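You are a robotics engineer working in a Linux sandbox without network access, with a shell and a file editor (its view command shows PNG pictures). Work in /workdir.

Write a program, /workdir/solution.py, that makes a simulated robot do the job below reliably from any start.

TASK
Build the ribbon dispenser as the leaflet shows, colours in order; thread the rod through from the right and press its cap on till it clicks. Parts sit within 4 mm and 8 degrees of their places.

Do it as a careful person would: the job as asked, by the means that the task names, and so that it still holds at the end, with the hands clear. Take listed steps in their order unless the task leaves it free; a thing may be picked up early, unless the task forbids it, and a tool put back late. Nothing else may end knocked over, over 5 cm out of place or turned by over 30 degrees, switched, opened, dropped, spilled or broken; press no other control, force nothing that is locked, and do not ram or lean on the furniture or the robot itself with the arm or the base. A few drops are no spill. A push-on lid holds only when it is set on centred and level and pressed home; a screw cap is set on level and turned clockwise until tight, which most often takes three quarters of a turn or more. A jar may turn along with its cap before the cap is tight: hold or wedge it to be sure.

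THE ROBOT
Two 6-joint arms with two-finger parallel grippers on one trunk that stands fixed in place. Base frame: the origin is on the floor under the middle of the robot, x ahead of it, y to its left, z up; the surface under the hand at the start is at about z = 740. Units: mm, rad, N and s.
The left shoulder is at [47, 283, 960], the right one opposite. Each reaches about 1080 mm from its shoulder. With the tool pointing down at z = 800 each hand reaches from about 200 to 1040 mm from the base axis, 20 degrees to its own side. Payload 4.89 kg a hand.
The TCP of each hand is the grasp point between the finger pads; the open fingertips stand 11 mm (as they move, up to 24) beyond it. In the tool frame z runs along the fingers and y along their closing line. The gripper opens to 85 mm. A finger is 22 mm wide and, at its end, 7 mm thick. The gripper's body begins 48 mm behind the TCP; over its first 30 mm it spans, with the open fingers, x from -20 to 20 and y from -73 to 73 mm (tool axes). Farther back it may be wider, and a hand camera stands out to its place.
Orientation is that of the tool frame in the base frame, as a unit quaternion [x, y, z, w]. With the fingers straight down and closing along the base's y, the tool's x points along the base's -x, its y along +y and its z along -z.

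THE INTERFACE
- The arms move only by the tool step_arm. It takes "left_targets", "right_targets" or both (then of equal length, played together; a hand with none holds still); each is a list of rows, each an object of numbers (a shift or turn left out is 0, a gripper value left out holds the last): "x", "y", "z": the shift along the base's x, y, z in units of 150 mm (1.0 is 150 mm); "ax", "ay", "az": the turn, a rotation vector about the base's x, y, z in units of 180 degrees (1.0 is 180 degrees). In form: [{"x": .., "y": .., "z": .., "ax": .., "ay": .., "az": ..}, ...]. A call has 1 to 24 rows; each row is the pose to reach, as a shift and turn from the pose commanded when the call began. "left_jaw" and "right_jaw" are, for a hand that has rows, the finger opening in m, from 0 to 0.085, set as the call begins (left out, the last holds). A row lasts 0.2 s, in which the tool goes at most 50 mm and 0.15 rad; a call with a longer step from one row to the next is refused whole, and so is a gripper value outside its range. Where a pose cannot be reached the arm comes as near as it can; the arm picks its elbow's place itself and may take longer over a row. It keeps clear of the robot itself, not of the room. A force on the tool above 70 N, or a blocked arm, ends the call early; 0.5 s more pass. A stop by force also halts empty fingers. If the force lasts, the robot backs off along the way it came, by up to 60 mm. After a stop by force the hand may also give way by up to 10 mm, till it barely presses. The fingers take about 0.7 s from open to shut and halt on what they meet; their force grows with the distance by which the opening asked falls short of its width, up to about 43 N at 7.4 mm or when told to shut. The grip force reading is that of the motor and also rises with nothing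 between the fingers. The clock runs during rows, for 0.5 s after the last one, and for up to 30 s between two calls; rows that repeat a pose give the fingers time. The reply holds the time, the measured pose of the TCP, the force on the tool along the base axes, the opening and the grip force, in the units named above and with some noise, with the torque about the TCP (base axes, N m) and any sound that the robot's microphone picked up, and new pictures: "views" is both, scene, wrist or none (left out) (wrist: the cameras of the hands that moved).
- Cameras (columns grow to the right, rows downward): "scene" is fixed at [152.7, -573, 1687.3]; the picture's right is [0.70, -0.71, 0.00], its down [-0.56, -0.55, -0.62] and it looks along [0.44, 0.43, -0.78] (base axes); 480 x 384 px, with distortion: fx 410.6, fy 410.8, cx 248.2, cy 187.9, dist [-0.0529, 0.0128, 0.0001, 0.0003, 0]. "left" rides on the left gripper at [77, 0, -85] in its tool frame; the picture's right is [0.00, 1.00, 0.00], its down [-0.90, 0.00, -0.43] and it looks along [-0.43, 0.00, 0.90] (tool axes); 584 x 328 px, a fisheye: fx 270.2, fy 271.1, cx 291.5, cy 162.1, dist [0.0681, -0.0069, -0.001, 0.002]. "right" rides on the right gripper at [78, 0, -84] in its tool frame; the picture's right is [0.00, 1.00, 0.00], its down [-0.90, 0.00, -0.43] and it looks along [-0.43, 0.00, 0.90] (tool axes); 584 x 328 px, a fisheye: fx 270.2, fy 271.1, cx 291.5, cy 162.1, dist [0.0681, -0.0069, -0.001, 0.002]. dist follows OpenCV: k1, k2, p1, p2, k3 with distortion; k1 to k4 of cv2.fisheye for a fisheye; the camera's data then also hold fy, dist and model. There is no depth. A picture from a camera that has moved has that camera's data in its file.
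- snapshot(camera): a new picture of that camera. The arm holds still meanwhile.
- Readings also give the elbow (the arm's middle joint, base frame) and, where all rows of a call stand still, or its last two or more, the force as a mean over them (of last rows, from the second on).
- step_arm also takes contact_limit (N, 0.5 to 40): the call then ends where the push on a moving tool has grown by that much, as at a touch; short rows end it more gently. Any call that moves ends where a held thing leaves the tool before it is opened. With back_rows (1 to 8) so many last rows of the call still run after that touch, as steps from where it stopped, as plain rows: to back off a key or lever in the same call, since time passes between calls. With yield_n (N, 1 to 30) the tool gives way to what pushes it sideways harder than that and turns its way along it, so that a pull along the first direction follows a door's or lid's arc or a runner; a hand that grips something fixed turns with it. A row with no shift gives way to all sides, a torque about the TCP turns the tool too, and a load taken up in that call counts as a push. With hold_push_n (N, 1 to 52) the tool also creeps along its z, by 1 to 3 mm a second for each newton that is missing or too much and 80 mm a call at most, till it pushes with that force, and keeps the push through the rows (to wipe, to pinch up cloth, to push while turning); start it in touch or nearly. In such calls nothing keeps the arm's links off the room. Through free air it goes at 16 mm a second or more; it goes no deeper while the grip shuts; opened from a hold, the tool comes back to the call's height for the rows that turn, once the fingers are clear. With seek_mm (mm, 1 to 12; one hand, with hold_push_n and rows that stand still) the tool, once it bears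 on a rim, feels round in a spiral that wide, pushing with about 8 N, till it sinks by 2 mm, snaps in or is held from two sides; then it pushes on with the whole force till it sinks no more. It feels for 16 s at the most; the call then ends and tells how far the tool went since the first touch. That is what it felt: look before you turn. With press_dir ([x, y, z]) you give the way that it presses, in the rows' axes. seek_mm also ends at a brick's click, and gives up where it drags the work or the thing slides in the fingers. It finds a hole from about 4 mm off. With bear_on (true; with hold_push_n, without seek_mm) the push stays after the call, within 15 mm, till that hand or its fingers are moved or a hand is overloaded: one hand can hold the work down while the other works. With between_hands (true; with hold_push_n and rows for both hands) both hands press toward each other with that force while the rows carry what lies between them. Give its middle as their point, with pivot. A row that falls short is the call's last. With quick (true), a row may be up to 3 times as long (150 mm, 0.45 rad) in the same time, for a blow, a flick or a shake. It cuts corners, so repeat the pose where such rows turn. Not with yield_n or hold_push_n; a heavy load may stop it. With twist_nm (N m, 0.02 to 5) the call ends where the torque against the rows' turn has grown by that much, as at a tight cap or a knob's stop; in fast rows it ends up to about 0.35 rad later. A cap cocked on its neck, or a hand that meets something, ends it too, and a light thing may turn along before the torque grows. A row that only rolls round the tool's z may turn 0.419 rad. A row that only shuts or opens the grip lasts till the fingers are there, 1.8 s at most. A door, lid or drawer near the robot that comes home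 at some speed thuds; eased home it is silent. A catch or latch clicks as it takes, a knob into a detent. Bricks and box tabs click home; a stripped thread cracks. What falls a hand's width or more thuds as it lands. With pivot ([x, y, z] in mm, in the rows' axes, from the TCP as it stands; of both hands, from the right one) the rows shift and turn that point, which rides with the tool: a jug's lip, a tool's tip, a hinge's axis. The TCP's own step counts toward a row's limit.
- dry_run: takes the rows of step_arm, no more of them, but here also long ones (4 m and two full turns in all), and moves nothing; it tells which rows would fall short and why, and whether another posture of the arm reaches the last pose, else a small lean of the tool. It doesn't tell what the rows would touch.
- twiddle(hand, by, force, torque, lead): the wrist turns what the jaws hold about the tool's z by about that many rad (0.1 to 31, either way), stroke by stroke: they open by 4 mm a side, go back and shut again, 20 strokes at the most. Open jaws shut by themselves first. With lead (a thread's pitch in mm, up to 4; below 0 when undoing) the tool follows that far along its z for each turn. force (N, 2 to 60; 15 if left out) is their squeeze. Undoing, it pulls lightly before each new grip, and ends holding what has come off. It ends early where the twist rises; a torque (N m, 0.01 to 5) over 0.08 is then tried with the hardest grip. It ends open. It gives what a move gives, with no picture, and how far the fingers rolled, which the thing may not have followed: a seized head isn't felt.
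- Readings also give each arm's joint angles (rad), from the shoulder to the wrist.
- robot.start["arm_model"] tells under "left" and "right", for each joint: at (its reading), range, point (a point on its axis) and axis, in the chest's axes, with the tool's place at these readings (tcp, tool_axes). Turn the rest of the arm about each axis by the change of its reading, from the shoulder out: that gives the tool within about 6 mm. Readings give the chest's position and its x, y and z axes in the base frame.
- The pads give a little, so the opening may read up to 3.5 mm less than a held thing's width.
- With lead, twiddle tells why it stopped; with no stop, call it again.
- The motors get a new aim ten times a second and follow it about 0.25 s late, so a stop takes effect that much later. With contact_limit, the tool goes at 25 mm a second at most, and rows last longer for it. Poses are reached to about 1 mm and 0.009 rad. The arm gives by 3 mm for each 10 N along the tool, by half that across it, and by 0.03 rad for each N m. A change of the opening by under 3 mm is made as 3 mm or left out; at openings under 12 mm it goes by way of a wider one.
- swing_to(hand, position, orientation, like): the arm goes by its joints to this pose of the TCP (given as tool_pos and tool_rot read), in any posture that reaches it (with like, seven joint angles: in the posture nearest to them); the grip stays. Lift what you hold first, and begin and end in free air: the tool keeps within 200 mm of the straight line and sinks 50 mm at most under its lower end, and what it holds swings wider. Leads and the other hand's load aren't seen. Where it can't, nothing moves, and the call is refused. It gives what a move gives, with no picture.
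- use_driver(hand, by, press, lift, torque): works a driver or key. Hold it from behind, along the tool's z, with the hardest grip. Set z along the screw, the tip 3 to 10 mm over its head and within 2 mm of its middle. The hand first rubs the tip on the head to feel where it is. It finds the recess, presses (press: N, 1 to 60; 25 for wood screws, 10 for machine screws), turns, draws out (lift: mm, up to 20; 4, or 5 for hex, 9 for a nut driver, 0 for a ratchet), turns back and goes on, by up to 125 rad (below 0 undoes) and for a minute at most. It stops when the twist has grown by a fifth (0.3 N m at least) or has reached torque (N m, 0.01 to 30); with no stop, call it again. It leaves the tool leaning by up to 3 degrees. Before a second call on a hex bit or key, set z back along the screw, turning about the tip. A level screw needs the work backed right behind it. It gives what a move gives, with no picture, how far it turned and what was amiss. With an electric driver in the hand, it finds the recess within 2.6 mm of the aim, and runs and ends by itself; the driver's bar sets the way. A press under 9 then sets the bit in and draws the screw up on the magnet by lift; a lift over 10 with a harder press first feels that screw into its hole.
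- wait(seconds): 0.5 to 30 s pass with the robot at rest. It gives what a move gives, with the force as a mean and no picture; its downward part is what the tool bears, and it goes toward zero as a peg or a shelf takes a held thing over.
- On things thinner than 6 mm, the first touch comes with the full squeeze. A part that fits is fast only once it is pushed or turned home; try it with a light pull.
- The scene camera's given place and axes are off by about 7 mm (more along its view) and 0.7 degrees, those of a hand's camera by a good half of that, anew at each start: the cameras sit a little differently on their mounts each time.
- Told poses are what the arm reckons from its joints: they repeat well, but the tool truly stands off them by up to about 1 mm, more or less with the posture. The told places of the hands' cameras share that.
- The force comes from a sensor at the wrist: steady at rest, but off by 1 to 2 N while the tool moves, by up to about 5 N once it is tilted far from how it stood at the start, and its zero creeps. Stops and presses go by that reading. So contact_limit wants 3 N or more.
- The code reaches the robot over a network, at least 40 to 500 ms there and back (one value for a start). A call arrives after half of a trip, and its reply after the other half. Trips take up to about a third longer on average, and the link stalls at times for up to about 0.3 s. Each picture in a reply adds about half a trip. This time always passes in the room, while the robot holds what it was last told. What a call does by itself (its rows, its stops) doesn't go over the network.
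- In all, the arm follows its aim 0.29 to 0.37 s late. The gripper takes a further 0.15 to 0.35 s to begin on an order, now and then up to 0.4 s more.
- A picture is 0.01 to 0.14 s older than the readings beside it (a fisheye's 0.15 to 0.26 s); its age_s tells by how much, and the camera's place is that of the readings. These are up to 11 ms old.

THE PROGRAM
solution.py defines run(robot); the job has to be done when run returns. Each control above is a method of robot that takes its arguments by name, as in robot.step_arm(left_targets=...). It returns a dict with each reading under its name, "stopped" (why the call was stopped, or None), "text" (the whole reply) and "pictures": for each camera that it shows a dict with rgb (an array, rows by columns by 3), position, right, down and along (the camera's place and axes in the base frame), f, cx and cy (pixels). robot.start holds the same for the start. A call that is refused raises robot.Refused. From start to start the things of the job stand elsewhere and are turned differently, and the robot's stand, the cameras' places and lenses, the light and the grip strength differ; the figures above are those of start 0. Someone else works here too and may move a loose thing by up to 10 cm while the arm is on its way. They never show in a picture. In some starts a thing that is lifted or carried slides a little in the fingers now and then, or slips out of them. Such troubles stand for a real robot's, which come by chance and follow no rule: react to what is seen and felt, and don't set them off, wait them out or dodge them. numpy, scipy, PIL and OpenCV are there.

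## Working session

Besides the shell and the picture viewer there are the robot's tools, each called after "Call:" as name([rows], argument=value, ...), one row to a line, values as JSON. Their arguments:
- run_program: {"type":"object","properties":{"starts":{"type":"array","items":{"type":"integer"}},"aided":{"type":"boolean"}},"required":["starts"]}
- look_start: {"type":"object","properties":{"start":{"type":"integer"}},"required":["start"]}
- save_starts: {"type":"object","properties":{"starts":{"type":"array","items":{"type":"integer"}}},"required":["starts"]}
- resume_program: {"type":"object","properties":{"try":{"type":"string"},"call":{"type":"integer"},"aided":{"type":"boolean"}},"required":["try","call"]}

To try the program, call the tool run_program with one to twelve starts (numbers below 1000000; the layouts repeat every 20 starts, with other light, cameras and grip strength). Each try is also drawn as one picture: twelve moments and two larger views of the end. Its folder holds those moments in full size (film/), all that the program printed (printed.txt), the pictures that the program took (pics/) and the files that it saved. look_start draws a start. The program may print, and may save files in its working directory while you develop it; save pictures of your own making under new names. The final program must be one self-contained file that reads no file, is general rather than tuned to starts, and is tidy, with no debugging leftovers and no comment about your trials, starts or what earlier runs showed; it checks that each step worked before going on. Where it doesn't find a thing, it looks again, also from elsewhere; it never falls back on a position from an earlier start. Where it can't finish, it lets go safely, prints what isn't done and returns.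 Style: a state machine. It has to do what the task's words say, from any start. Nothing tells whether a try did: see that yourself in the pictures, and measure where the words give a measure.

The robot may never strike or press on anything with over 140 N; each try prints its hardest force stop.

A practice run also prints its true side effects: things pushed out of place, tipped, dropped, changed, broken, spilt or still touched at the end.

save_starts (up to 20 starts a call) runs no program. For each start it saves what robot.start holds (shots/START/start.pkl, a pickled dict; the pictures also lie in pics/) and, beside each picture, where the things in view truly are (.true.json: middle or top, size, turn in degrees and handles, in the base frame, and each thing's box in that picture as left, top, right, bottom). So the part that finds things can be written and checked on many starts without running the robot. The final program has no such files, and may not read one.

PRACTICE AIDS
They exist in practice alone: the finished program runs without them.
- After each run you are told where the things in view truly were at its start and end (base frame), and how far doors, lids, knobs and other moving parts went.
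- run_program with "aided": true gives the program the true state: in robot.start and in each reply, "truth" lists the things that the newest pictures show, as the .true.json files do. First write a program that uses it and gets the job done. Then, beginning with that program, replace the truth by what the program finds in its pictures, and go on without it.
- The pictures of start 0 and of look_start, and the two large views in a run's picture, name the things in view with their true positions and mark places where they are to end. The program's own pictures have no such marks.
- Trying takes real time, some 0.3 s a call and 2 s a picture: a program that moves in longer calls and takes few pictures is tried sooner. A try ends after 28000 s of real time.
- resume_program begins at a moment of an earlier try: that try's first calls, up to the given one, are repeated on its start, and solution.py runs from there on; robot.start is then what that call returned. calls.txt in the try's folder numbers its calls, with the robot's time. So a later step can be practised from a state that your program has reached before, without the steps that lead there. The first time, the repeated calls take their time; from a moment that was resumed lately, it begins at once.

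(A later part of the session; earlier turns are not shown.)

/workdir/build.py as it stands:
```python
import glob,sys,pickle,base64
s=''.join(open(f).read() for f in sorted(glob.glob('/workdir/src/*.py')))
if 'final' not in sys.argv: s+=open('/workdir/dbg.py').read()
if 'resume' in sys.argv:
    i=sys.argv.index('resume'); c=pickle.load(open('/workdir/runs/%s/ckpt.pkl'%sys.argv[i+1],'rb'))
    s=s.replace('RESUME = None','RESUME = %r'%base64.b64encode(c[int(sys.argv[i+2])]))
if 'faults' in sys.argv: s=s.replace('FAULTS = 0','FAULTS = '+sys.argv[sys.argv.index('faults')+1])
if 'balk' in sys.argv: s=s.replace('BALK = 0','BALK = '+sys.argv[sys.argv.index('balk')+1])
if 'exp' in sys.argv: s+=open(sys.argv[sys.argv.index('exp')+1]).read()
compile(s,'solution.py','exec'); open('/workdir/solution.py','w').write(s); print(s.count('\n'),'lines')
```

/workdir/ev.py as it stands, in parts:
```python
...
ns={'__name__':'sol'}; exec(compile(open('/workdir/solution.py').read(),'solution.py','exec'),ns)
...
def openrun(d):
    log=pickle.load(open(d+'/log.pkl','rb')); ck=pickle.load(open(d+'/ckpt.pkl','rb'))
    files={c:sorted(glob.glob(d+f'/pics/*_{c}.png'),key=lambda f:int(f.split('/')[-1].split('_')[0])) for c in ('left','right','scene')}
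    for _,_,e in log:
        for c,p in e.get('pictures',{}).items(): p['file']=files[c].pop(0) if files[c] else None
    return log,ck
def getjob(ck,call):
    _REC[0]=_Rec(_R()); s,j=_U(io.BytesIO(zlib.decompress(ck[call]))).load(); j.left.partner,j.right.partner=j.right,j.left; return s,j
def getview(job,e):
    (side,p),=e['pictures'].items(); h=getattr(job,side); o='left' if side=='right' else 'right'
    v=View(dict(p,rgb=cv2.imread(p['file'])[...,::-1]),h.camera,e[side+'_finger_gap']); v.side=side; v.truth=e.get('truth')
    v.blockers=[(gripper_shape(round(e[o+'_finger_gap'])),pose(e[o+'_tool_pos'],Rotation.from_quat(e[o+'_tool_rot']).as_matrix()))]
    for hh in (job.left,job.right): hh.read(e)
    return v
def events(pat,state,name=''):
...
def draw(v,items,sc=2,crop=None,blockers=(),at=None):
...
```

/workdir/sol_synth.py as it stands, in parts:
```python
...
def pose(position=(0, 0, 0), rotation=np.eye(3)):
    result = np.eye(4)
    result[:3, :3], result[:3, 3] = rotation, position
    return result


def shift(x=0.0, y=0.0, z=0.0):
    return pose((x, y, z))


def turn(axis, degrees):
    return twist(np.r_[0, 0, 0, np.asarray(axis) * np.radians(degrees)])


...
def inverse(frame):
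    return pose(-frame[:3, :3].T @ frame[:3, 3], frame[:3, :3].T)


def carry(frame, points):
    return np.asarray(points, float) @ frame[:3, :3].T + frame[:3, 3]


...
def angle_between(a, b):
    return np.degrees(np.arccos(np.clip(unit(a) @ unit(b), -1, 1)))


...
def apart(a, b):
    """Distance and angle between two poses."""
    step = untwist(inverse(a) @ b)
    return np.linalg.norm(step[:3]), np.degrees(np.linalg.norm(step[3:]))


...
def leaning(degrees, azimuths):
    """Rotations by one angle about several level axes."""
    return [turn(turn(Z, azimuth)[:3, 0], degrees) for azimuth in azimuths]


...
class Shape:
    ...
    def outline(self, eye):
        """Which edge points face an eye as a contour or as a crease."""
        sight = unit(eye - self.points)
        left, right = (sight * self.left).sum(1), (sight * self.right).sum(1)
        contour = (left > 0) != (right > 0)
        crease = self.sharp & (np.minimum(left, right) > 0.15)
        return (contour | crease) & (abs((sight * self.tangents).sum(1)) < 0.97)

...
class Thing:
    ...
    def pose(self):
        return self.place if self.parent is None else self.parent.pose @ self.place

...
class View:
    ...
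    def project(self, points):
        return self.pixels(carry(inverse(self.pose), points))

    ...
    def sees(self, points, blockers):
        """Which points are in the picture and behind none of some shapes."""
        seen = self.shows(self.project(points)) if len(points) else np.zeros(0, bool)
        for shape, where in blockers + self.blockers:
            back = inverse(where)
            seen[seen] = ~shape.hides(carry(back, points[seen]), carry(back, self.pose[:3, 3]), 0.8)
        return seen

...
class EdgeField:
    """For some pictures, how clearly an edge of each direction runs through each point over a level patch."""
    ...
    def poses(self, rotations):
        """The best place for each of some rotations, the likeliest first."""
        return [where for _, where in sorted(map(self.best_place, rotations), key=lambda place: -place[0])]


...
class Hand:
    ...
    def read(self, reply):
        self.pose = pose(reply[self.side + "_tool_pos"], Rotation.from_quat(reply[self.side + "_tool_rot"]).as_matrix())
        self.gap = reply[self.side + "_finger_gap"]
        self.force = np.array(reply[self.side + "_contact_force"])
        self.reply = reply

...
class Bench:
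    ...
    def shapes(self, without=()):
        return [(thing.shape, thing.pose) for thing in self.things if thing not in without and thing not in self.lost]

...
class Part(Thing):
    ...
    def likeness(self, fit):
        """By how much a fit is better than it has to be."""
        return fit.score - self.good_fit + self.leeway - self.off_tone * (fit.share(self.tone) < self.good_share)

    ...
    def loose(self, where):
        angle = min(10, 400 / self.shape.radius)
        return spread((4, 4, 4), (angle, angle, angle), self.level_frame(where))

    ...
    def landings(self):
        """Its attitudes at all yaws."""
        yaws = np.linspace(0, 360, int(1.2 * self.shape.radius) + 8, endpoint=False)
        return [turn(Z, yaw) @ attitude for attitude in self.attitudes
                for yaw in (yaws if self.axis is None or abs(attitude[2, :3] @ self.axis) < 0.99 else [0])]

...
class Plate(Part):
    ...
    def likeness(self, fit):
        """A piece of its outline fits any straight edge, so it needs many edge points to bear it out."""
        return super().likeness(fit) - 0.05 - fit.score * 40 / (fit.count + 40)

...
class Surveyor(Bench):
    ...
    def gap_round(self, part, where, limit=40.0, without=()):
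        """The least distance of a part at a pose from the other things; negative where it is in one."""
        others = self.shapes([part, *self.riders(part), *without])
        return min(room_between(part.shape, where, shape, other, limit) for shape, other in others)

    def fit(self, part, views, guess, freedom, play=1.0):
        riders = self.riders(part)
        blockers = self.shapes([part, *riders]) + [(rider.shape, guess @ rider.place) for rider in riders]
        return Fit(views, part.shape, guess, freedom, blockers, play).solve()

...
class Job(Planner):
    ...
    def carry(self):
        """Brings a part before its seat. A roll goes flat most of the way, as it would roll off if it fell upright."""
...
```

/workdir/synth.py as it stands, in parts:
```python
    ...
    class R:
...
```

```bash
cd /workdir; cp -r src src_028
cat dbg.py | head -150; for d in runs/02[0-8]*; do grep -H -E '^#[0-9]+ SEARCH (divider|end plate)' $d/printed.txt | head -4; done | wc -l
```

```text
# ---------------- development wrapper (not part of the final program)
import pickle as _pickle, time as _time, traceback as _tb
_NAMES = {id(BOARD): 'divider board', id(BASE): 'dispenser base', id(END_PLATE): 'end plate', id(DIVIDER): 'plywood divider', id(ROLL): 'taped ribbon roll',
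          id(ROD): 'headed rod', id(CAP): 'rod cap', id(GUIDE): 'ribbon guide'}
class _Rec:
    def __init__(s, r):
        s.r = r; s.start = r.start; s.Refused = r.Refused; s.log = []; s.n = 0; s.truth = []; s.keep('start', {}, r.start)
    def keep(s, name, kw, d):
        e = dict(d); e['pictures'] = {k: dict(p, rgb=None) for k, p in (d.get('pictures') or {}).items()}
        s.log.append((name, kw, e))
        if d.get('pictures'): s.truth = d.get('truth') or []
        snd = [l for l in d.get('text', '').split('\n') if 'sound' in l.lower() or 'heard' in l.lower() or 'microphone' in l.lower()]
        if d.get('stopped') and 'as much as was asked' not in d['stopped'] or snd: print('   #%d' % s.n, str(d.get('stopped'))[:150], snd)
    def __getattr__(s, name):
        def call(**kw):
            s.n += 1
            try: d = getattr(s.r, name)(**kw)
            except s.Refused as e:
                s.log.append((name, kw, {'refused': str(e)})); raise
            s.keep(name, kw, d); return d
        return call
_REC = [None]; FITS = []
_solve = Fit.solve
def _logged(self):
    g = self.pose; _solve(self); rec = _REC[0]; name = _NAMES.get(id(self.shape))
    if name:
        m = carry(self.pose, self.shape.middle); ts = [t for t in rec.truth if t['name'] == name]; s = ''
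        if ts:
            t = min(ts, key=lambda t: np.linalg.norm(m - t['centre']))
            s = 'err %s tilt %s' % (np.round(m - t['centre'], 1).tolist(), t['tilt'])
            if name in ('divider board', 'dispenser base', 'ribbon guide', 'end plate', 'plywood divider'): s += ' dyaw %.1f' % ((yaw_of(self.pose) - t['yaw'] + 90) % 180 - 90)
        d = untwist(inverse(g) @ self.pose)
        print('     f%d #%d %s v%d sc %.2f n%d d%s r%s %s' % (len(FITS), rec.n, name.split()[-1], len(self.views), self.score, self.count, d[:3].round(1).tolist(), np.degrees(d[3:]).round(1).tolist(), s))
    FITS.append(self if getattr(rec.r, 'offline', False) is True else None)
    return self
Fit.solve = _logged
import io as _io, base64 as _b64, zlib as _zlib
_SHAPES = {k: v for k, v in globals().items() if isinstance(v, Shape) or k == 'EYE'}
class _P(_pickle.Pickler):
    def persistent_id(s, o):
        if isinstance(o, _Rec): return 'robot'
        if isinstance(o, type) and o is _REC[0].Refused: return 'refused'
        if isinstance(o, type) and globals().get(o.__name__) is o and o.__module__ == Job.__module__: return 'g:' + o.__name__
        if type(o) is type(unit): return next(('r:' + k for k, v in RIBBONS.items() if v is o), None) or ('g:' + o.__name__ if globals().get(o.__name__) is o else None)
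        if isinstance(o, View) or isinstance(o, Exception) or isinstance(o, dict) and 'pictures' in o: return 'none'
        if isinstance(o, State): return 's:' + o.name
        return next(('g:' + k for k, v in _SHAPES.items() if v is o), None)
class _U(_pickle.Unpickler):
    def persistent_load(s, k):
        return _REC[0] if k == 'robot' else _REC[0].Refused if k == 'refused' else None if k == 'none' else State[k[2:]] if k[0] == 's' else RIBBONS[k[2:]] if k[0] == 'r' else globals()[k[2:]]
CKPT = {}; JOB = [None]; _STATE = [None]
def _wrap(state):
    name = state.name.lower(); inner = getattr(Job, name)
    def outer(self):
        JOB[0] = self; rec = _REC[0]; _STATE[0] = name
        if name not in ('next',): print('#%d %s %s' % (rec.n, state.name, self.part.name if self.part else ''))
        if name not in ('survey', 'recover'):
            b = _io.BytesIO(); _P(b).dump((state, self)); CKPT.setdefault(rec.n, _zlib.compress(b.getvalue()))
        return inner(self)
    setattr(Job, name, outer)
for _s in State:
    if _s is not State.DONE: _wrap(_s)
FAULTS = 0; FIRST = [1, 1, 1, 7, 7, 12]
def _trace(name):
    inner = getattr(Hand, name)
    def outer(self, *a, **k):
        r = inner(self, *a, **k); job = JOB[0]
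        if job and job.part and self.load is job.part and job.part is not job.base and _STATE[0] in ('lower', 'thread', 'press'):
            print('     %s short %.1f F %s %s' % (name, job.short_of_seat(job.part), (job.base.pose[:3, :3].T @ (self.force - self.unloaded)).round(1), self.reply.get('heard') or ''))
        return r
    setattr(Hand, name, outer)
_trace('feel'); _trace('rub')
_go = Hand.go; _HIT = {}; _RNG = []
def _faulty(self, poses, jaw=None):
    job = JOB[0]
    if FAULTS and self.load is job.part and self.load and _STATE[0] in ('lift', 'carry', 'line_up'):
        if not _RNG: _RNG.append(np.random.default_rng(int(abs(job.boards[0].middle[0]) * 100000))); _RNG.append(_RNG[0].choice(FIRST))
        r = _RNG[0]; load = self.load; i = job.parts.index(load)
        if i not in _HIT:
            hit = i >= _RNG[1] and r.random() < FAULTS * (2 if i > 11 else 1)
            _HIT[i] = int(r.integers(0, 26 if i < 7 else 48 if i < 12 else (10, 24, 16)[i - 12])) if hit else 10 ** 6
        k = _HIT[i]; _HIT[i] -= len(poses)
        if 0 <= k < len(poses):
            if k: _go(self, poses[:k])
            at = load.middle.round(); self.load = None; self.send((poses[k:k + 3] + [poses[-1]] * 3)[:3], load.hold.width + 20); self.load = load; self.grip(0)
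            print('FAULT: dropped', load.name, _STATE[0], 'row', k, 'of', len(poses), 'at', at, 'base', carry(inverse(job.base.pose), at).round(), 'up', load.pose[2, :3].round(1))
            if self.gap > 1.5: return _go(self, poses[min(k + 2, len(poses) - 1):], None)
            raise Setback('injected slip')
    return _go(self, poses, jaw)
Hand.go = _faulty
_plan = Planner.plan
def _planned(self, part):
    g, spot = _plan(self, part)
    if g is None: print('     plan: none, up', part.pose[2, :3].round(2), part.middle.round()); return g, spot
    k = [h is g.hold for h in part.holds].index(True)
    if k > (part is self.rod) or spot is not None: print('     plan: hold', k, g.hand.side, 'merit %.0f' % g.merit, 'up', part.pose[2, :3].round(2), 'spot', None if spot is None else spot[:3, 3].round())
    return g, spot
Planner.plan = _planned
BALK = 0; _BALKED = {}; _watch = Surveyor.watch
def _balky(self, part):
    if BALK:
        if part not in _BALKED: _BALKED[part] = 3 * (np.random.default_rng(int(abs(part.middle[0]) * 1e5)).random() < BALK * (3 if self.parts.index(part) > 11 else 1))
        if _BALKED[part]: _BALKED[part] -= 1; raise Setback('injected balk')
    return _watch(self, part)
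Surveyor.watch = _balky
RESUME = None
def run(robot):
    rec = _REC[0] = _Rec(robot); t0 = _time.time(); c0 = _time.process_time()
    try:
        if RESUME:
            state, job = _U(_io.BytesIO(_zlib.decompress(_b64.b64decode(RESUME)))).load(); job.views = []; job.attempts = 0
            for h in (job.left, job.right): h.read(robot.start)
            globals().get('experiment', lambda job: job.work(state))(job)
        else: Job(rec).work()
    except Exception: print(_tb.format_exc()[-900:])
    print('END calls', rec.n, 'real %.0f cpu %.0f' % (_time.time() - t0, _time.process_time() - c0), 'clock', [e['clock'] for _, _, e in rec.log if 'clock' in e][-1])
    if getattr(robot, 'offline', False) is not True: print(' ' * 2450 + '.'); _pickle.dump(rec.log, open('log.pkl', 'wb')); _pickle.dump(CKPT, open('ckpt.pkl', 'wb'))
81
```

```bash
cd /workdir; cat src/a_*.py | sed -n 60,230p
```

```text
    return vectors / (np.linalg.norm(vectors, axis=-1, keepdims=True) + 1e-12)


def angle_between(a, b):
    return np.degrees(np.arccos(np.clip(unit(a) @ unit(b), -1, 1)))


def yaw_of(frame):
    return np.degrees(np.arctan2(frame[1, 0], frame[0, 0]))


def wrap(degrees):
    return (degrees + 180) % 360 - 180


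def apart(a, b):
    """Distance and angle between two poses."""
    step = untwist(inverse(a) @ b)
    return np.linalg.norm(step[:3]), np.degrees(np.linalg.norm(step[3:]))


def swing(a, b):
    """The smallest rotation that takes direction a to direction b."""
    return turn(unit(np.cross(a, b)), angle_between(a, b))


def leaning(degrees, azimuths):
    """Rotations by one angle about several level axes."""
    return [turn(turn(Z, azimuth)[:3, 0], degrees) for azimuth in azimuths]


def ramp(values, low, high):
    return np.clip((values - low) / (high - low), 0, 1)


def rectangle(x0, x1, y0, y1):
    return np.array([[x0, y0], [x1, y0], [x1, y1], [x0, y1]], float)


def arc(radius, start=0.0, sweep=360.0, centre=(0, 0)):
    count = int(sweep / (9 if radius > 15 else 15))
    angles = np.radians(start + np.linspace(0, sweep, count + 1))
    points = np.c_[np.cos(angles), np.sin(angles)] * radius + centre
    return points[:-1] if sweep == 360 else points


class Solid:
    """A convex solid between two outlines that lie at two heights of a frame."""

    def __init__(self, outline, low, high, frame=EYE, top=None):
        count = len(outline)
        lower = carry(frame, np.c_[outline, np.full(count, low)])
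        upper = carry(frame, np.c_[outline if top is None else top, np.full(count, high)])
        self.corners = np.r_[lower, upper]
        self.middle = self.corners.mean(0)
        self.radius = np.linalg.norm(self.corners - self.middle, axis=1).max()
        sides = unit(np.cross(np.roll(lower, -1, 0) - lower, upper - lower))
        sides *= np.sign(((lower - self.middle) * sides).sum(1))[:, None]
        up = frame[:3, 2]
        self.normals = np.r_[sides, [-up, up]]
        self.offsets = (self.corners @ self.normals.T).max(0)
        self.edges = []
        for i in range(count):
            j = (i + 1) % count
            self.edges += [(lower[i], lower[j], sides[i], -up), (upper[i], upper[j], sides[i], up),
                           (lower[i], upper[i], sides[i], sides[i - 1])]
        self.skin = np.concatenate([np.linspace(a, b, 2 + int(np.linalg.norm(b - a) / 30)) for a, b, *_ in self.edges])

    def distance(self, points):
        """How far points lie outside, at least; negative inside."""
        heights = points @ self.normals.T - self.offsets
        aside, beyond = heights[:, :-2].max(1), heights[:, -2:].max(1)
        return np.where(np.minimum(aside, beyond) > 0, np.hypot(aside, beyond), np.maximum(aside, beyond))

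    def hides(self, points, eye, margin):
        """Which points the solid, grown by a margin, hides from an eye."""
        height = points @ self.normals.T - self.offsets - margin
        rate = (eye - points) @ self.normals.T
        rate = np.where(abs(rate) < 1e-9, 1e-9, rate)
        crossing = -height / rate
        enter = np.where(rate < 0, crossing, 0).max(1)
        leave = np.where(rate > 0, crossing, 1).min(1)
        return np.maximum(enter, 0) < np.minimum(leave, 1)


def box(x0, x1, y0, y1, z0, z1):
    return Solid(rectangle(x0, x1, y0, y1), z0, z1)


def marking(outline, height, frame=EYE, facing=1):
    """The edges of a flat outline on a face: a slot, a hole or a label."""
    points, normal = carry(frame, np.c_[outline, np.full(len(outline), height)]), facing * frame[:3, 2]
    return [(a, b, normal, normal) for a, b in zip(points, np.roll(points, -1, 0))]


class Shape:
    """Convex solids, with points strung along the edges that a picture can show."""

    def __init__(self, solids, markings=(), step=3.0, unseen=()):
        self.solids = list(solids) + list(unseen)
        rows = []
        edges = [(edge, False) for solid in solids for edge in solid.edges] + [(edge, True) for edge in markings]
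        for (a, b, left, right), drawn in edges:
            count = max(1, int(round(np.linalg.norm(b - a) / step)))
            sharp = left @ right > 0.99 if drawn else left @ right < 0.6
            rows += [np.r_[a + (b - a) * (k + 0.5) / count, unit(b - a), left, right, sharp] for k in range(count)]
        rows = np.array(rows)
        self.points, self.tangents, self.left, self.right = np.split(rows[:, :12], 4, axis=1)
        self.sharp = rows[:, 12] > 0
        self.skin = np.concatenate([solid.corners for solid in self.solids] + [self.points[self.sharp]])
        self.middle = (self.skin.min(0) + self.skin.max(0)) / 2
        self.radius = np.linalg.norm(self.skin - self.middle, axis=1).max()

    @cached_property
    def core(self):
        """Points that are strewn through its inside."""
        points = np.random.default_rng(0).uniform(self.skin.min(0), self.skin.max(0), (6000, 3))
        return points[np.min([solid.distance(points) for solid in self.solids], 0) < -1.5][:150]

    def outline(self, eye):
        """Which edge points face an eye as a contour or as a crease."""
        sight = unit(eye - self.points)
        left, right = (sight * self.left).sum(1), (sight * self.right).sum(1)
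        contour = (left > 0) != (right > 0)
        crease = self.sharp & (np.minimum(left, right) > 0.15)
        return (contour | crease) & (abs((sight * self.tangents).sum(1)) < 0.97)

    def shown(self, eye):
        """The numbers of the edge points that an eye can see."""
        chosen = np.flatnonzero(self.outline(eye))
        return chosen[~self.hides(self.points[chosen], eye, -0.3)]

    def bottom(self, where):
        return carry(where, self.skin)[:, 2].min()

    def standing(self, rotation, point):
        """The pose, so turned, with the middle over a point and the bottom at its height."""
        middle = carry(rotation, self.middle)
        return shift(point[0] - middle[0], point[1] - middle[1], point[2] - self.bottom(rotation)) @ rotation

    def hides(self, points, eye, margin):
        hidden = np.zeros(len(points), bool)
        way = unit(eye - points)
        for solid in self.solids:
            near = np.linalg.norm(np.cross(solid.middle - points, way), axis=1) < solid.radius + 2 * abs(margin)
            near &= ~hidden
            if near.any():
                hidden[near] = solid.hides(points[near], eye, margin)
        return hidden

    def distance(self, points, limit=40.0):
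        """The least distance of points from the shape, up to a limit."""
        for solid in self.solids:
            near = np.linalg.norm(points - solid.middle, axis=1) < solid.radius + limit
            if near.any():
                limit = min(limit, solid.distance(points[near]).min())
        return limit


def room_between(shape_a, pose_a, shape_b, pose_b, limit=40.0):
    """About how far apart two shapes are, up to a limit; negative where they overlap."""
    b_in_a = inverse(pose_a) @ pose_b
    if np.linalg.norm(carry(b_in_a, shape_b.middle) - shape_a.middle) > shape_a.radius + shape_b.radius + limit:
        return limit
    limit = shape_a.distance(carry(b_in_a, shape_b.skin), limit)
    return shape_b.distance(carry(inverse(b_in_a), shape_a.skin), limit)
```

```bash
cd /workdir; python build.py; cat > hs.py <<'E'
"""Test set of first searches: (run, call, truth centre, tilt)."""
from ev import *
import os
def load(run,c):
    log,ck=openrun('/workdir/runs/'+run); _,job=getjob(ck,c); part=job.lost[0]
    if part.tone is wood: part.tone=plywood
    for p in job.parts:
        if not hasattr(p,'niches'): p.niches=[]
    job.setbacks=0
    views=[]
    for i in range(c+1,len(log)):
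        if log[i][2].get('pictures'): views.append(getview(job,log[i][2]))
        if len(views)==3: break
    return job,part,views
if __name__=='__main__':
    out=[]
    for run,c,job,views in (e for b in ('021','025','026','027','028') for e in events(b,'SEARCH')):
        if not job.lost or len(views)<3: continue
        part=job.lost[0]; name=ns['_NAMES'][id(part.shape)]
        others=[p for p in job.parts if p.shape is part.shape and p is not part]
        ts={tuple(t['centre']):t for v in views[:3] for t in v.truth if t['name']==name and all(np.linalg.norm(p.middle-t['centre'])>12 for p in others)}
        if len(ts)!=1: print(run,c,part.name,'truths',len(ts)); continue
        (m,t),=ts.items(); m=np.array(m)
        if any(r==run and np.linalg.norm(m-mm)<3 for r,_,_,mm,_ in out): continue
        d=np.linalg.norm((m-part.middle)[:2])
        print(run,c,part.name,m,t['tilt'],t['foot_top_z'],'d %.0f'%d,flush=True)
        if d<160: out.append((run,c,part.name,m,t['tilt']))
    pickle.dump(out,open('hs.pkl','wb')); print(len(out))
E
timeout 560 python hs.py | grep -v truths | grep -E 'divider|plate|^[0-9]+$'
```

```text
2378 lines
021_start40 43 end plate [594. 175. 758.] 90 [754.0, 762.0] d 76
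021_start41 113 end plate [652.  38. 784.] 0 [752.0, 815.0] d 1
021_start43 135 divider board [652. -51. 747.] 0 [740.0, 754.0] d 285
021_start43 160 divider [ 690. -160.  783.] 0 [754.0, 812.0] d 113
021_start43 260 divider [ 636. -223.  765.] 122 [732.0, 797.0] d 82
021_start44 94 divider [810.  89. 773.] 0 [744.0, 802.0] d 0
021_start44 113 divider [842.  13. 742.] 90 [740.0, 744.0] d 204
021_start44 197 divider [789.  43. 751.] 98 [738.0, 764.0] d 47
021_start44 264 divider [ 650. -108.  784.] 7 [752.0, 815.0] d 3
021_start51 61 end plate [672. -65. 775.] 92 [761.0, 788.0] d 25
021_start51 126 end plate [698.  88. 787.] 8 [752.0, 822.0] d 3
021_start52 77 end plate [601.  41. 763.] 92 [753.0, 773.0] d 45
025_start47 119 divider [788. -43. 742.] 90 [740.0, 744.0] d 129
025_start49 154 divider [663. 357. 756.] 90 [754.0, 758.0] d 145
025_start50 85 end plate [839. 332. 786.] 0 [754.0, 817.0] d 5
025_start53 77 end plate [625. 238. 780.] 9 [745.0, 815.0] d 6
025_start53 188 divider [683.  78. 756.] 90 [754.0, 758.0] d 62
025_start55 98 divider [697.  81. 759.] 54 [740.0, 778.0] d 44
025_start56 118 divider [705. 141. 742.] 90 [740.0, 744.0] d 33
025_start56 177 divider [572. -37. 742.] 90 [740.0, 744.0] d 86
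025_start57 96 divider [710. 139. 773.] 0 [744.0, 802.0] d 1
025_start57 112 divider [707. 140. 776.] 6 [745.0, 807.0] d 2
025_start57 154 divider [677.  26. 757.] 58 [740.0, 774.0] d 96
025_start58 117 divider [834. 188. 756.] 90 [754.0, 758.0] d 40
025_start58 196 divider [810. 211. 756.] 90 [754.0, 758.0] d 64
026_start55 0 divider [697.  81. 759.] 54 [740.0, 778.0] d 44
027_start61 59 end plate [735. 242. 786.] 0 [754.0, 817.0] d 98
027_start62 105 divider [751.  99. 785.] 15 [752.0, 819.0] d 4
027_start62 129 divider [772.  98. 782.] 66 [752.0, 812.0] d 17
027_start62 147 divider [782.  98. 782.] 90 [762.0, 802.0] d 10
027_start62 206 divider [832. 306. 776.] 6 [744.0, 807.0] d 2
027_start64 124 divider [652. -77. 785.] 15 [752.0, 819.0] d 5
027_start65 60 end plate [567. 179. 758.] 90 [754.0, 762.0] d 63
027_start65 120 end plate [603. 155. 786.] 0 [754.0, 817.0] d 97
027_start65 203 divider [667. 245. 773.] 0 [744.0, 802.0] d 42
027_start68 101 divider [670. 165. 742.] 90 [740.0, 744.0] d 37
027_start69 134 divider [825. 401. 776.] 7 [744.0, 807.0] d 4
027_start69 168 divider [953. 273. 769.] 0 [740.0, 798.0] d 203
027_start69 202 divider [953. 272. 769.] 0 [740.0, 798.0] d 0
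027_start75 79 end plate [609. 252. 758.] 90 [754.0, 762.0] d 106
028_start71 98 end plate [684. 178. 758.] 90 [754.0, 762.0] d 32
028_start71 158 divider [723. 131. 765.] 37 [740.0, 789.0] d 84
028_start74 167 divider [762. 304. 777.] 14 [744.0, 810.0] d 70
028_start78 158 divider [802. 244. 771.] 58 [754.0, 788.0] d 108
028_start78 180 divider [848. 338. 742.] 90 [740.0, 744.0] d 61
028_start79 116 divider [582. 127. 760.] 90 [740.0, 780.0] d 111
028_start82 115 divider [679. 193. 756.] 62 [740.0, 771.0] d 66
028_start82 160 divider [787. 168. 757.] 58 [740.0, 774.0] d 96
028_start84 79 end plate [761. 156. 779.] 90 [754.0, 804.0] d 127
028_start90 176 divider [859. 243. 756.] 90 [754.0, 758.0] d 144
183
```

```bash
cd /workdir; cat > t67.py <<'E'
from hs import *
import sys
S=[s for s in pickle.load(open('hs.pkl','rb')) if s[2] in('divider','end plate')]
out=[]
for run,c,name,m,tilt in S[int(sys.argv[1])::2]:
    try: job,part,V=load(run,c)
    except Exception as e: print(run,c,e); continue
    if any(np.linalg.norm(carry(o.pose@p,part.shape.middle)-m)<8 for o,p in part.niches) or '43' in run: continue
    F=EdgeField(V,np.r_[m[:2],740],6,part.shape,[])
    L=[R for R in part.landings() if abs(angle_between(R[:3,2],Z)-tilt)<25]
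    fits=[]
    for w in F.poses(L)[:16]:
        w=shift(*(m-carry(w,part.shape.middle)))@w
        f=job.fit(part,V,w,part.loose(w))
        if np.linalg.norm(carry(f.pose,part.shape.middle)-m)<2.5 and abs(angle_between(f.pose[:3,2],Z)-tilt)<5: fits.append(f)
    if not fits: print(run,c,name,'no true pose',flush=True); continue
    f=max(fits,key=lambda f:f.merit); out.append((run,c,name,f.pose))
    print(run,c,name,'sc %.2f n%d like %.2f'%(f.score,f.count,part.likeness(f)),f.pose[2,:3],flush=True)
pickle.dump(out,open(f'hp{sys.argv[1]}.pkl','wb'))
E
(python t67.py 0 > v/o0.txt 2>&1 & python t67.py 1 > v/o1.txt 2>&1; wait); cat v/o0.txt v/o1.txt; pkill -f synth.py; wc -l v/synth1.txt;  grep -v 'OK [0-9]* cpu [0-9]* $' v/synth1.txt | cut -c1-150
```

```text
021_start40 43 end plate sc 0.82 n292 like 0.17 [1.   0.   0.01]
025_start47 119 divider sc 0.85 n339 like 0.21 [ 1.   -0.01 -0.01]
025_start50 85 end plate no true pose
025_start53 188 divider sc 0.91 n286 like 0.24 [ 1.   -0.03 -0.02]
025_start56 118 divider sc 0.80 n304 like 0.15 [1.   0.02 0.01]
025_start57 154 divider sc 0.64 n282 like 0.01 [0.85 0.01 0.52]
025_start58 196 divider sc 0.93 n243 like 0.25 [ 1.   -0.01 -0.01]
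027_start61 59 end plate no true pose
027_start62 129 divider sc 0.80 n256 like 0.14 [-0.01  0.92  0.4 ]
027_start65 60 end plate sc 0.88 n308 like 0.23 [ 1.   -0.01 -0.  ]
027_start75 79 end plate sc 0.91 n325 like 0.26 [ 1.    0.01 -0.01]
028_start71 158 divider sc 0.66 n224 like 0.01 [0.62 0.   0.79]
028_start78 158 divider sc 0.88 n283 like 0.22 [0.87 0.03 0.5 ]
028_start79 116 divider sc 0.78 n189 like 0.09 [ 0.    1.   -0.01]
028_start82 160 divider sc 0.69 n276 like 0.05 [ 0.86 -0.02  0.52]
028_start90 176 divider sc 0.87 n257 like 0.20 [ 1.    0.02 -0.  ]
021_start44 197 divider sc 0.81 n355 like 0.17 [ 0.93 -0.34 -0.15]
021_start51 61 end plate sc 0.83 n460 like 0.21 [ 0.94  0.34 -0.04]
021_start52 77 end plate sc 0.83 n348 like 0.19 [ 0.98 -0.18 -0.03]
025_start49 154 divider sc 0.92 n108 like 0.12 [ 1.   -0.02 -0.02]
025_start55 98 divider sc 0.52 n354 like -0.09 [ 0.81 -0.01  0.59]
025_start56 177 divider sc 0.85 n244 like 0.18 [ 1.   -0.05  0.  ]
025_start58 117 divider sc 0.90 n219 like 0.21 [ 1.    0.   -0.01]
026_start55 0 divider sc 0.51 n355 like -0.09 [ 0.78 -0.05  0.63]
027_start62 147 divider sc 0.73 n260 like 0.08 [-0.01  1.   -0.01]
027_start65 120 end plate no true pose
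027_start68 101 divider sc 0.77 n321 like 0.14 [ 1.    0.01 -0.01]
027_start69 202 divider sc 0.61 n319 like -0.00 [-0.01 -0.02  1.  ]
028_start71 98 end plate sc 0.86 n297 like 0.21 [ 1.   -0.01  0.01]
028_start78 180 divider sc 0.80 n275 like 0.15 [1.   0.02 0.06]
028_start82 115 divider sc 0.84 n327 like 0.20 [0.89 0.01 0.46]
028_start84 79 end plate sc 0.88 n277 like 0.22 [ 0.  1. -0.]
121 v/synth1.txt
44 (526, -150) FAIL 101 cpu 53 LOCATE: no room for the base | Not done: base, end plate, end plate, divider, divider, divider, divider, white roll, gr
53 (526, -150) FAIL 101 cpu 46 LOCATE: no room for the base | Not done: base, end plate, end plate, divider, divider, divider, divider, white roll, gr
57 (376, 50) OK 294 cpu 29 #227 SET_DOWN rod
79 (376, 100) FAIL 265 cpu 71 #228 SET_DOWN rod | SET_DOWN: no clear way for the left hand | #230 SET_DOWN rod | #232 SET_DOWN rod | #234 SET_DOWN rod
99 (576, 0) OK 299 cpu 109 #129 SET_DOWN white roll
108 (376, 100) OK 291 cpu 31 #224 SET_DOWN rod
123 (376, 50) OK 297 cpu 31 #228 SET_DOWN rod
```

```bash
cd /workdir; cat > t68.py <<'E'
from hs import *
S=pickle.load(open('hp0.pkl','rb'))+pickle.load(open('hp1.pkl','rb'))
rows=[]
for run,c,name,T in S:
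    if (run,c) not in (('025_start57',154),('025_start55',98),('028_start82',160),('027_start69',202)): continue
    job,part,V=load(run,c); f=job.fit(part,V,T,part.loose(T)*.2)
    rows.append(np.hstack([draw(v,[(part.shape,f.pose)],6,(520,400),blockers=job.shapes([part])) for v in f.views]))
cv2.imwrite('v/a.png',np.vstack(rows)[...,::-1])
E
python t68.py
```

```text
(no output)
```

View /workdir/v/a.png

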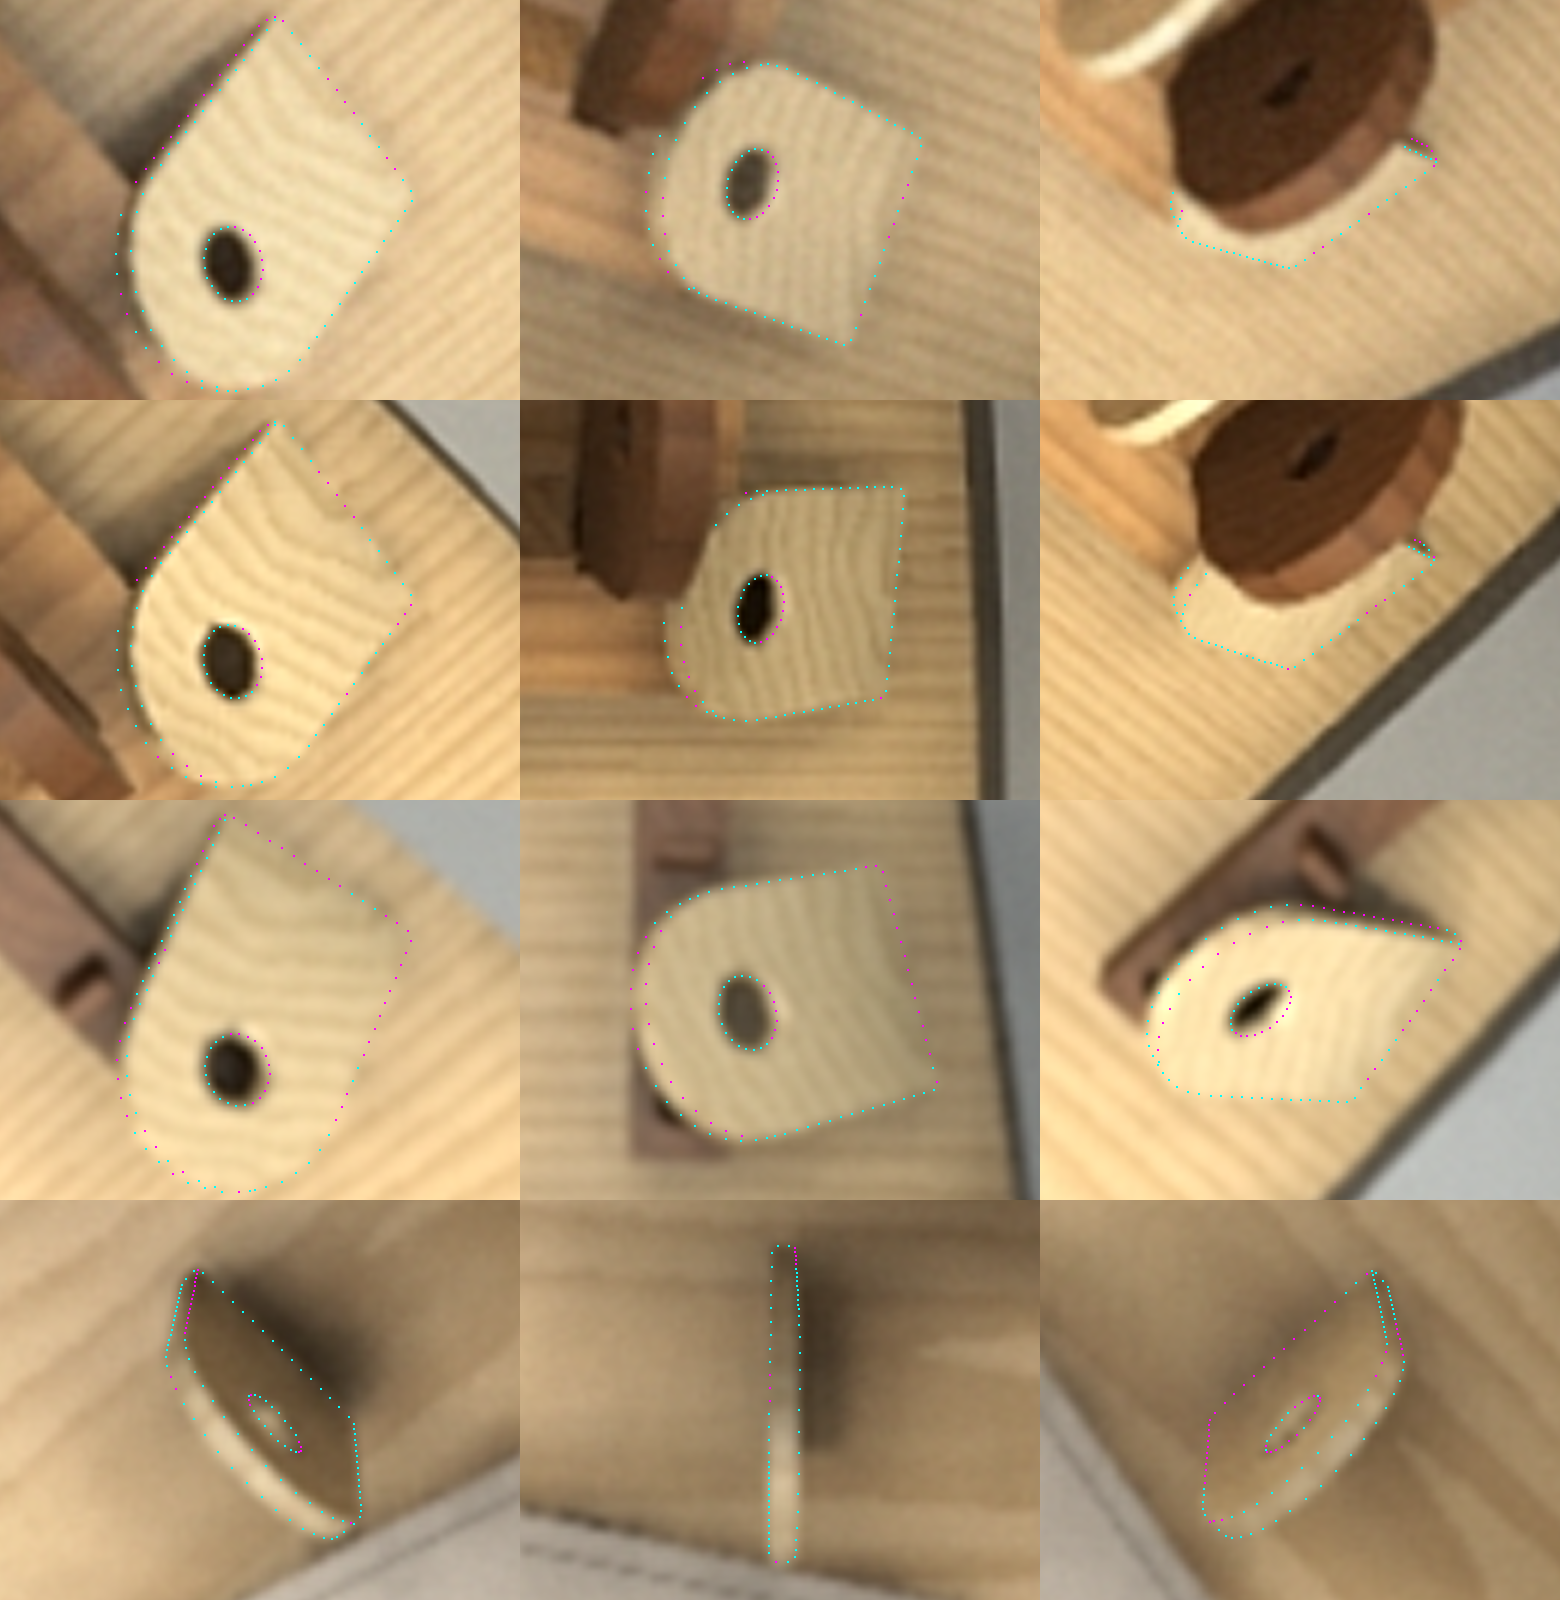

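```bash
cd /workdir; cat > t69.py <<'E'
from hs import *
import sys,time
S=(pickle.load(open('hp0.pkl','rb'))+pickle.load(open('hp1.pkl','rb')))
S=[s for s in S if s[0][:3]!='026']
OLD=Plate.attitudes
NEW=[turn(Y,-t) for t in range(0,121,15)]+[t@turn(Y,-90) for t in leaning(30,(30,150,210,330))+leaning(60,(18,54,126,162,198,234,306,342))+leaning(90,(0,30,60,120,150))]
NEW+= [turn(Y,-150)]
def explained(V,shapes,r=3):
    out=[]
    for v in V:
        v=copy(v); m=np.ones_like(v.free)
        for sh,T in shapes:
            p=carry(T,sh.points[sh.outline(carry(inverse(T),v.pose[:3,3]))]); 
            p=p[v.sees(p,shapes and [s for s in shapes if s[0] is not sh])] 
            for u in v.project(p).astype(int): cv2.circle(m,tuple(map(int,u)),r,0,-1)
        v.free=v.free*m; out.append(v)
    return out
def rank(job,part,F,T):
    tried=[]; mid=carry(T,part.shape.middle)
    for where in F.poses(part.landings()):
        middle=carry(where,part.shape.middle)
        alike=[o for o in tried if np.linalg.norm(carry(o,part.shape.middle)-middle)<20]
        if len(alike)<5 and all(apart(where,o)[1]>20 for o in alike) and job.gap_round(part,where)>-5:
            if np.linalg.norm(middle-mid)<12 and min(apart(where@s,T)[1] for s in part.symmetries)<22: return len(tried)
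            tried.append(where)
            if len(tried)>60: break
    return 99
for run,c,name,T in S[int(sys.argv[1])::2]:
    job,part,V=load(run,c); cen=np.r_[part.middle[:2],740]; left=[part,*job.boards,job.base]; res=[]
    F=EdgeField(V,cen,160,part.shape,job.shapes(left))
    for A in (OLD,NEW):
        Plate.attitudes=A; res.append(rank(job,part,F,T))
    F=EdgeField(explained(V,job.shapes([part])),cen,160,part.shape,[]); res.append(rank(job,part,F,T))
    print(run,c,name,T[2,:3].round(1),res,flush=True)
E
(python t69.py 0 > v/o0.txt 2>&1 & python t69.py 1 > v/o1.txt 2>&1; wait); cat v/o0.txt v/o1.txt
```

```text
021_start40 43 end plate [1. 0. 0.] [0, 0, 0]
025_start53 188 divider [ 1. -0. -0.] [0, 0, 0]
025_start57 154 divider [0.9 0.  0.5] [0, 0, 0]
027_start62 129 divider [-0.   0.9  0.4] [99, 99, 99]
027_start75 79 end plate [ 1.  0. -0.] [0, 0, 0]
028_start78 158 divider [0.9 0.  0.5] [0, 0, 0]
028_start82 160 divider [ 0.9 -0.   0.5] [20, 0, 1]
021_start44 197 divider [ 0.9 -0.3 -0.2] [0, 0, 0]
021_start52 77 end plate [ 1.  -0.2 -0. ] [99, 0, 0]
025_start55 98 divider [ 0.8 -0.   0.6] [60, 2, 0]
025_start58 117 divider [ 1.  0. -0.] [0, 0, 0]
027_start68 101 divider [ 1.  0. -0.] [0, 0, 0]
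028_start71 98 end plate [ 1. -0.  0.] [0, 0, 0]
028_start82 115 divider [0.9 0.  0.5] [1, 0, 0]
025_start47 119 divider [ 1. -0. -0.] [0, 0, 0]
025_start56 118 divider [1. 0. 0.] [0, 0, 0]
025_start58 196 divider [ 1. -0. -0.] [0, 0, 0]
027_start65 60 end plate [ 1. -0. -0.] [0, 0, 0]
028_start71 158 divider [0.6 0.  0.8] [99, 8, 16]
028_start79 116 divider [ 0.  1. -0.] [99, 99, 46]
028_start90 176 divider [ 1.  0. -0.] [0, 0, 0]
021_start51 61 end plate [ 0.9  0.3 -0. ] [0, 0, 0]
025_start49 154 divider [ 1. -0. -0.] [0, 0, 0]
025_start56 177 divider [ 1. -0.  0.] [0, 0, 0]
027_start62 147 divider [-0.  1. -0.] [0, 0, 0]
027_start69 202 divider [-0. -0.  1.] [0, 0, 2]
028_start78 180 divider [1.  0.  0.1] [0, 0, 0]
028_start84 79 end plate [ 0.  1. -0.] [99, 99, 0]
```

```bash
cd /workdir; python - <<'E'
s=open('t69.py').read()
s=s[:s.index("    F=EdgeField(V,cen")]+'''    Plate.attitudes=NEW
    if (run,c) not in (('028_start82',160),('025_start55',98),('028_start71',158),('028_start79',116),('027_start69',202),('028_start84',79),('021_start52',77),('027_start62',147),('021_start51',61),('021_start44',197)): continue
    F=EdgeField(explained(V,job.shapes([part])),cen,160,part.shape,job.shapes(left)); res.append(rank(job,part,F,T))
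    F=EdgeField(explained(V,job.shapes([part]),2),cen,160,part.shape,[]); res.append(rank(job,part,F,T))
    F=EdgeField(V,cen,160,part.shape,[]); res.append(rank(job,part,F,T))
    print(run,c,name,T[2,:3].round(1),res,flush=True)
'''
open('t70.py','w').write(s)
E
(python t70.py 0 > v/o0.txt 2>&1 & python t70.py 1 > v/o1.txt 2>&1; wait); cat v/o0.txt v/o1.txt
```

```text
028_start82 160 divider [ 0.9 -0.   0.5] [0, 0, 0]
021_start44 197 divider [ 0.9 -0.3 -0.2] [0, 0, 0]
021_start52 77 end plate [ 1.  -0.2 -0. ] [0, 0, 0]
025_start55 98 divider [ 0.8 -0.   0.6] [2, 0, 0]
028_start71 158 divider [0.6 0.  0.8] [1, 4, 7]
028_start79 116 divider [ 0.  1. -0.] [0, 99, 99]
021_start51 61 end plate [ 0.9  0.3 -0. ] [0, 0, 0]
027_start62 147 divider [-0.  1. -0.] [0, 0, 0]
027_start69 202 divider [-0. -0.  1.] [0, 2, 2]
028_start84 79 end plate [ 0.  1. -0.] [2, 5, 99]
```

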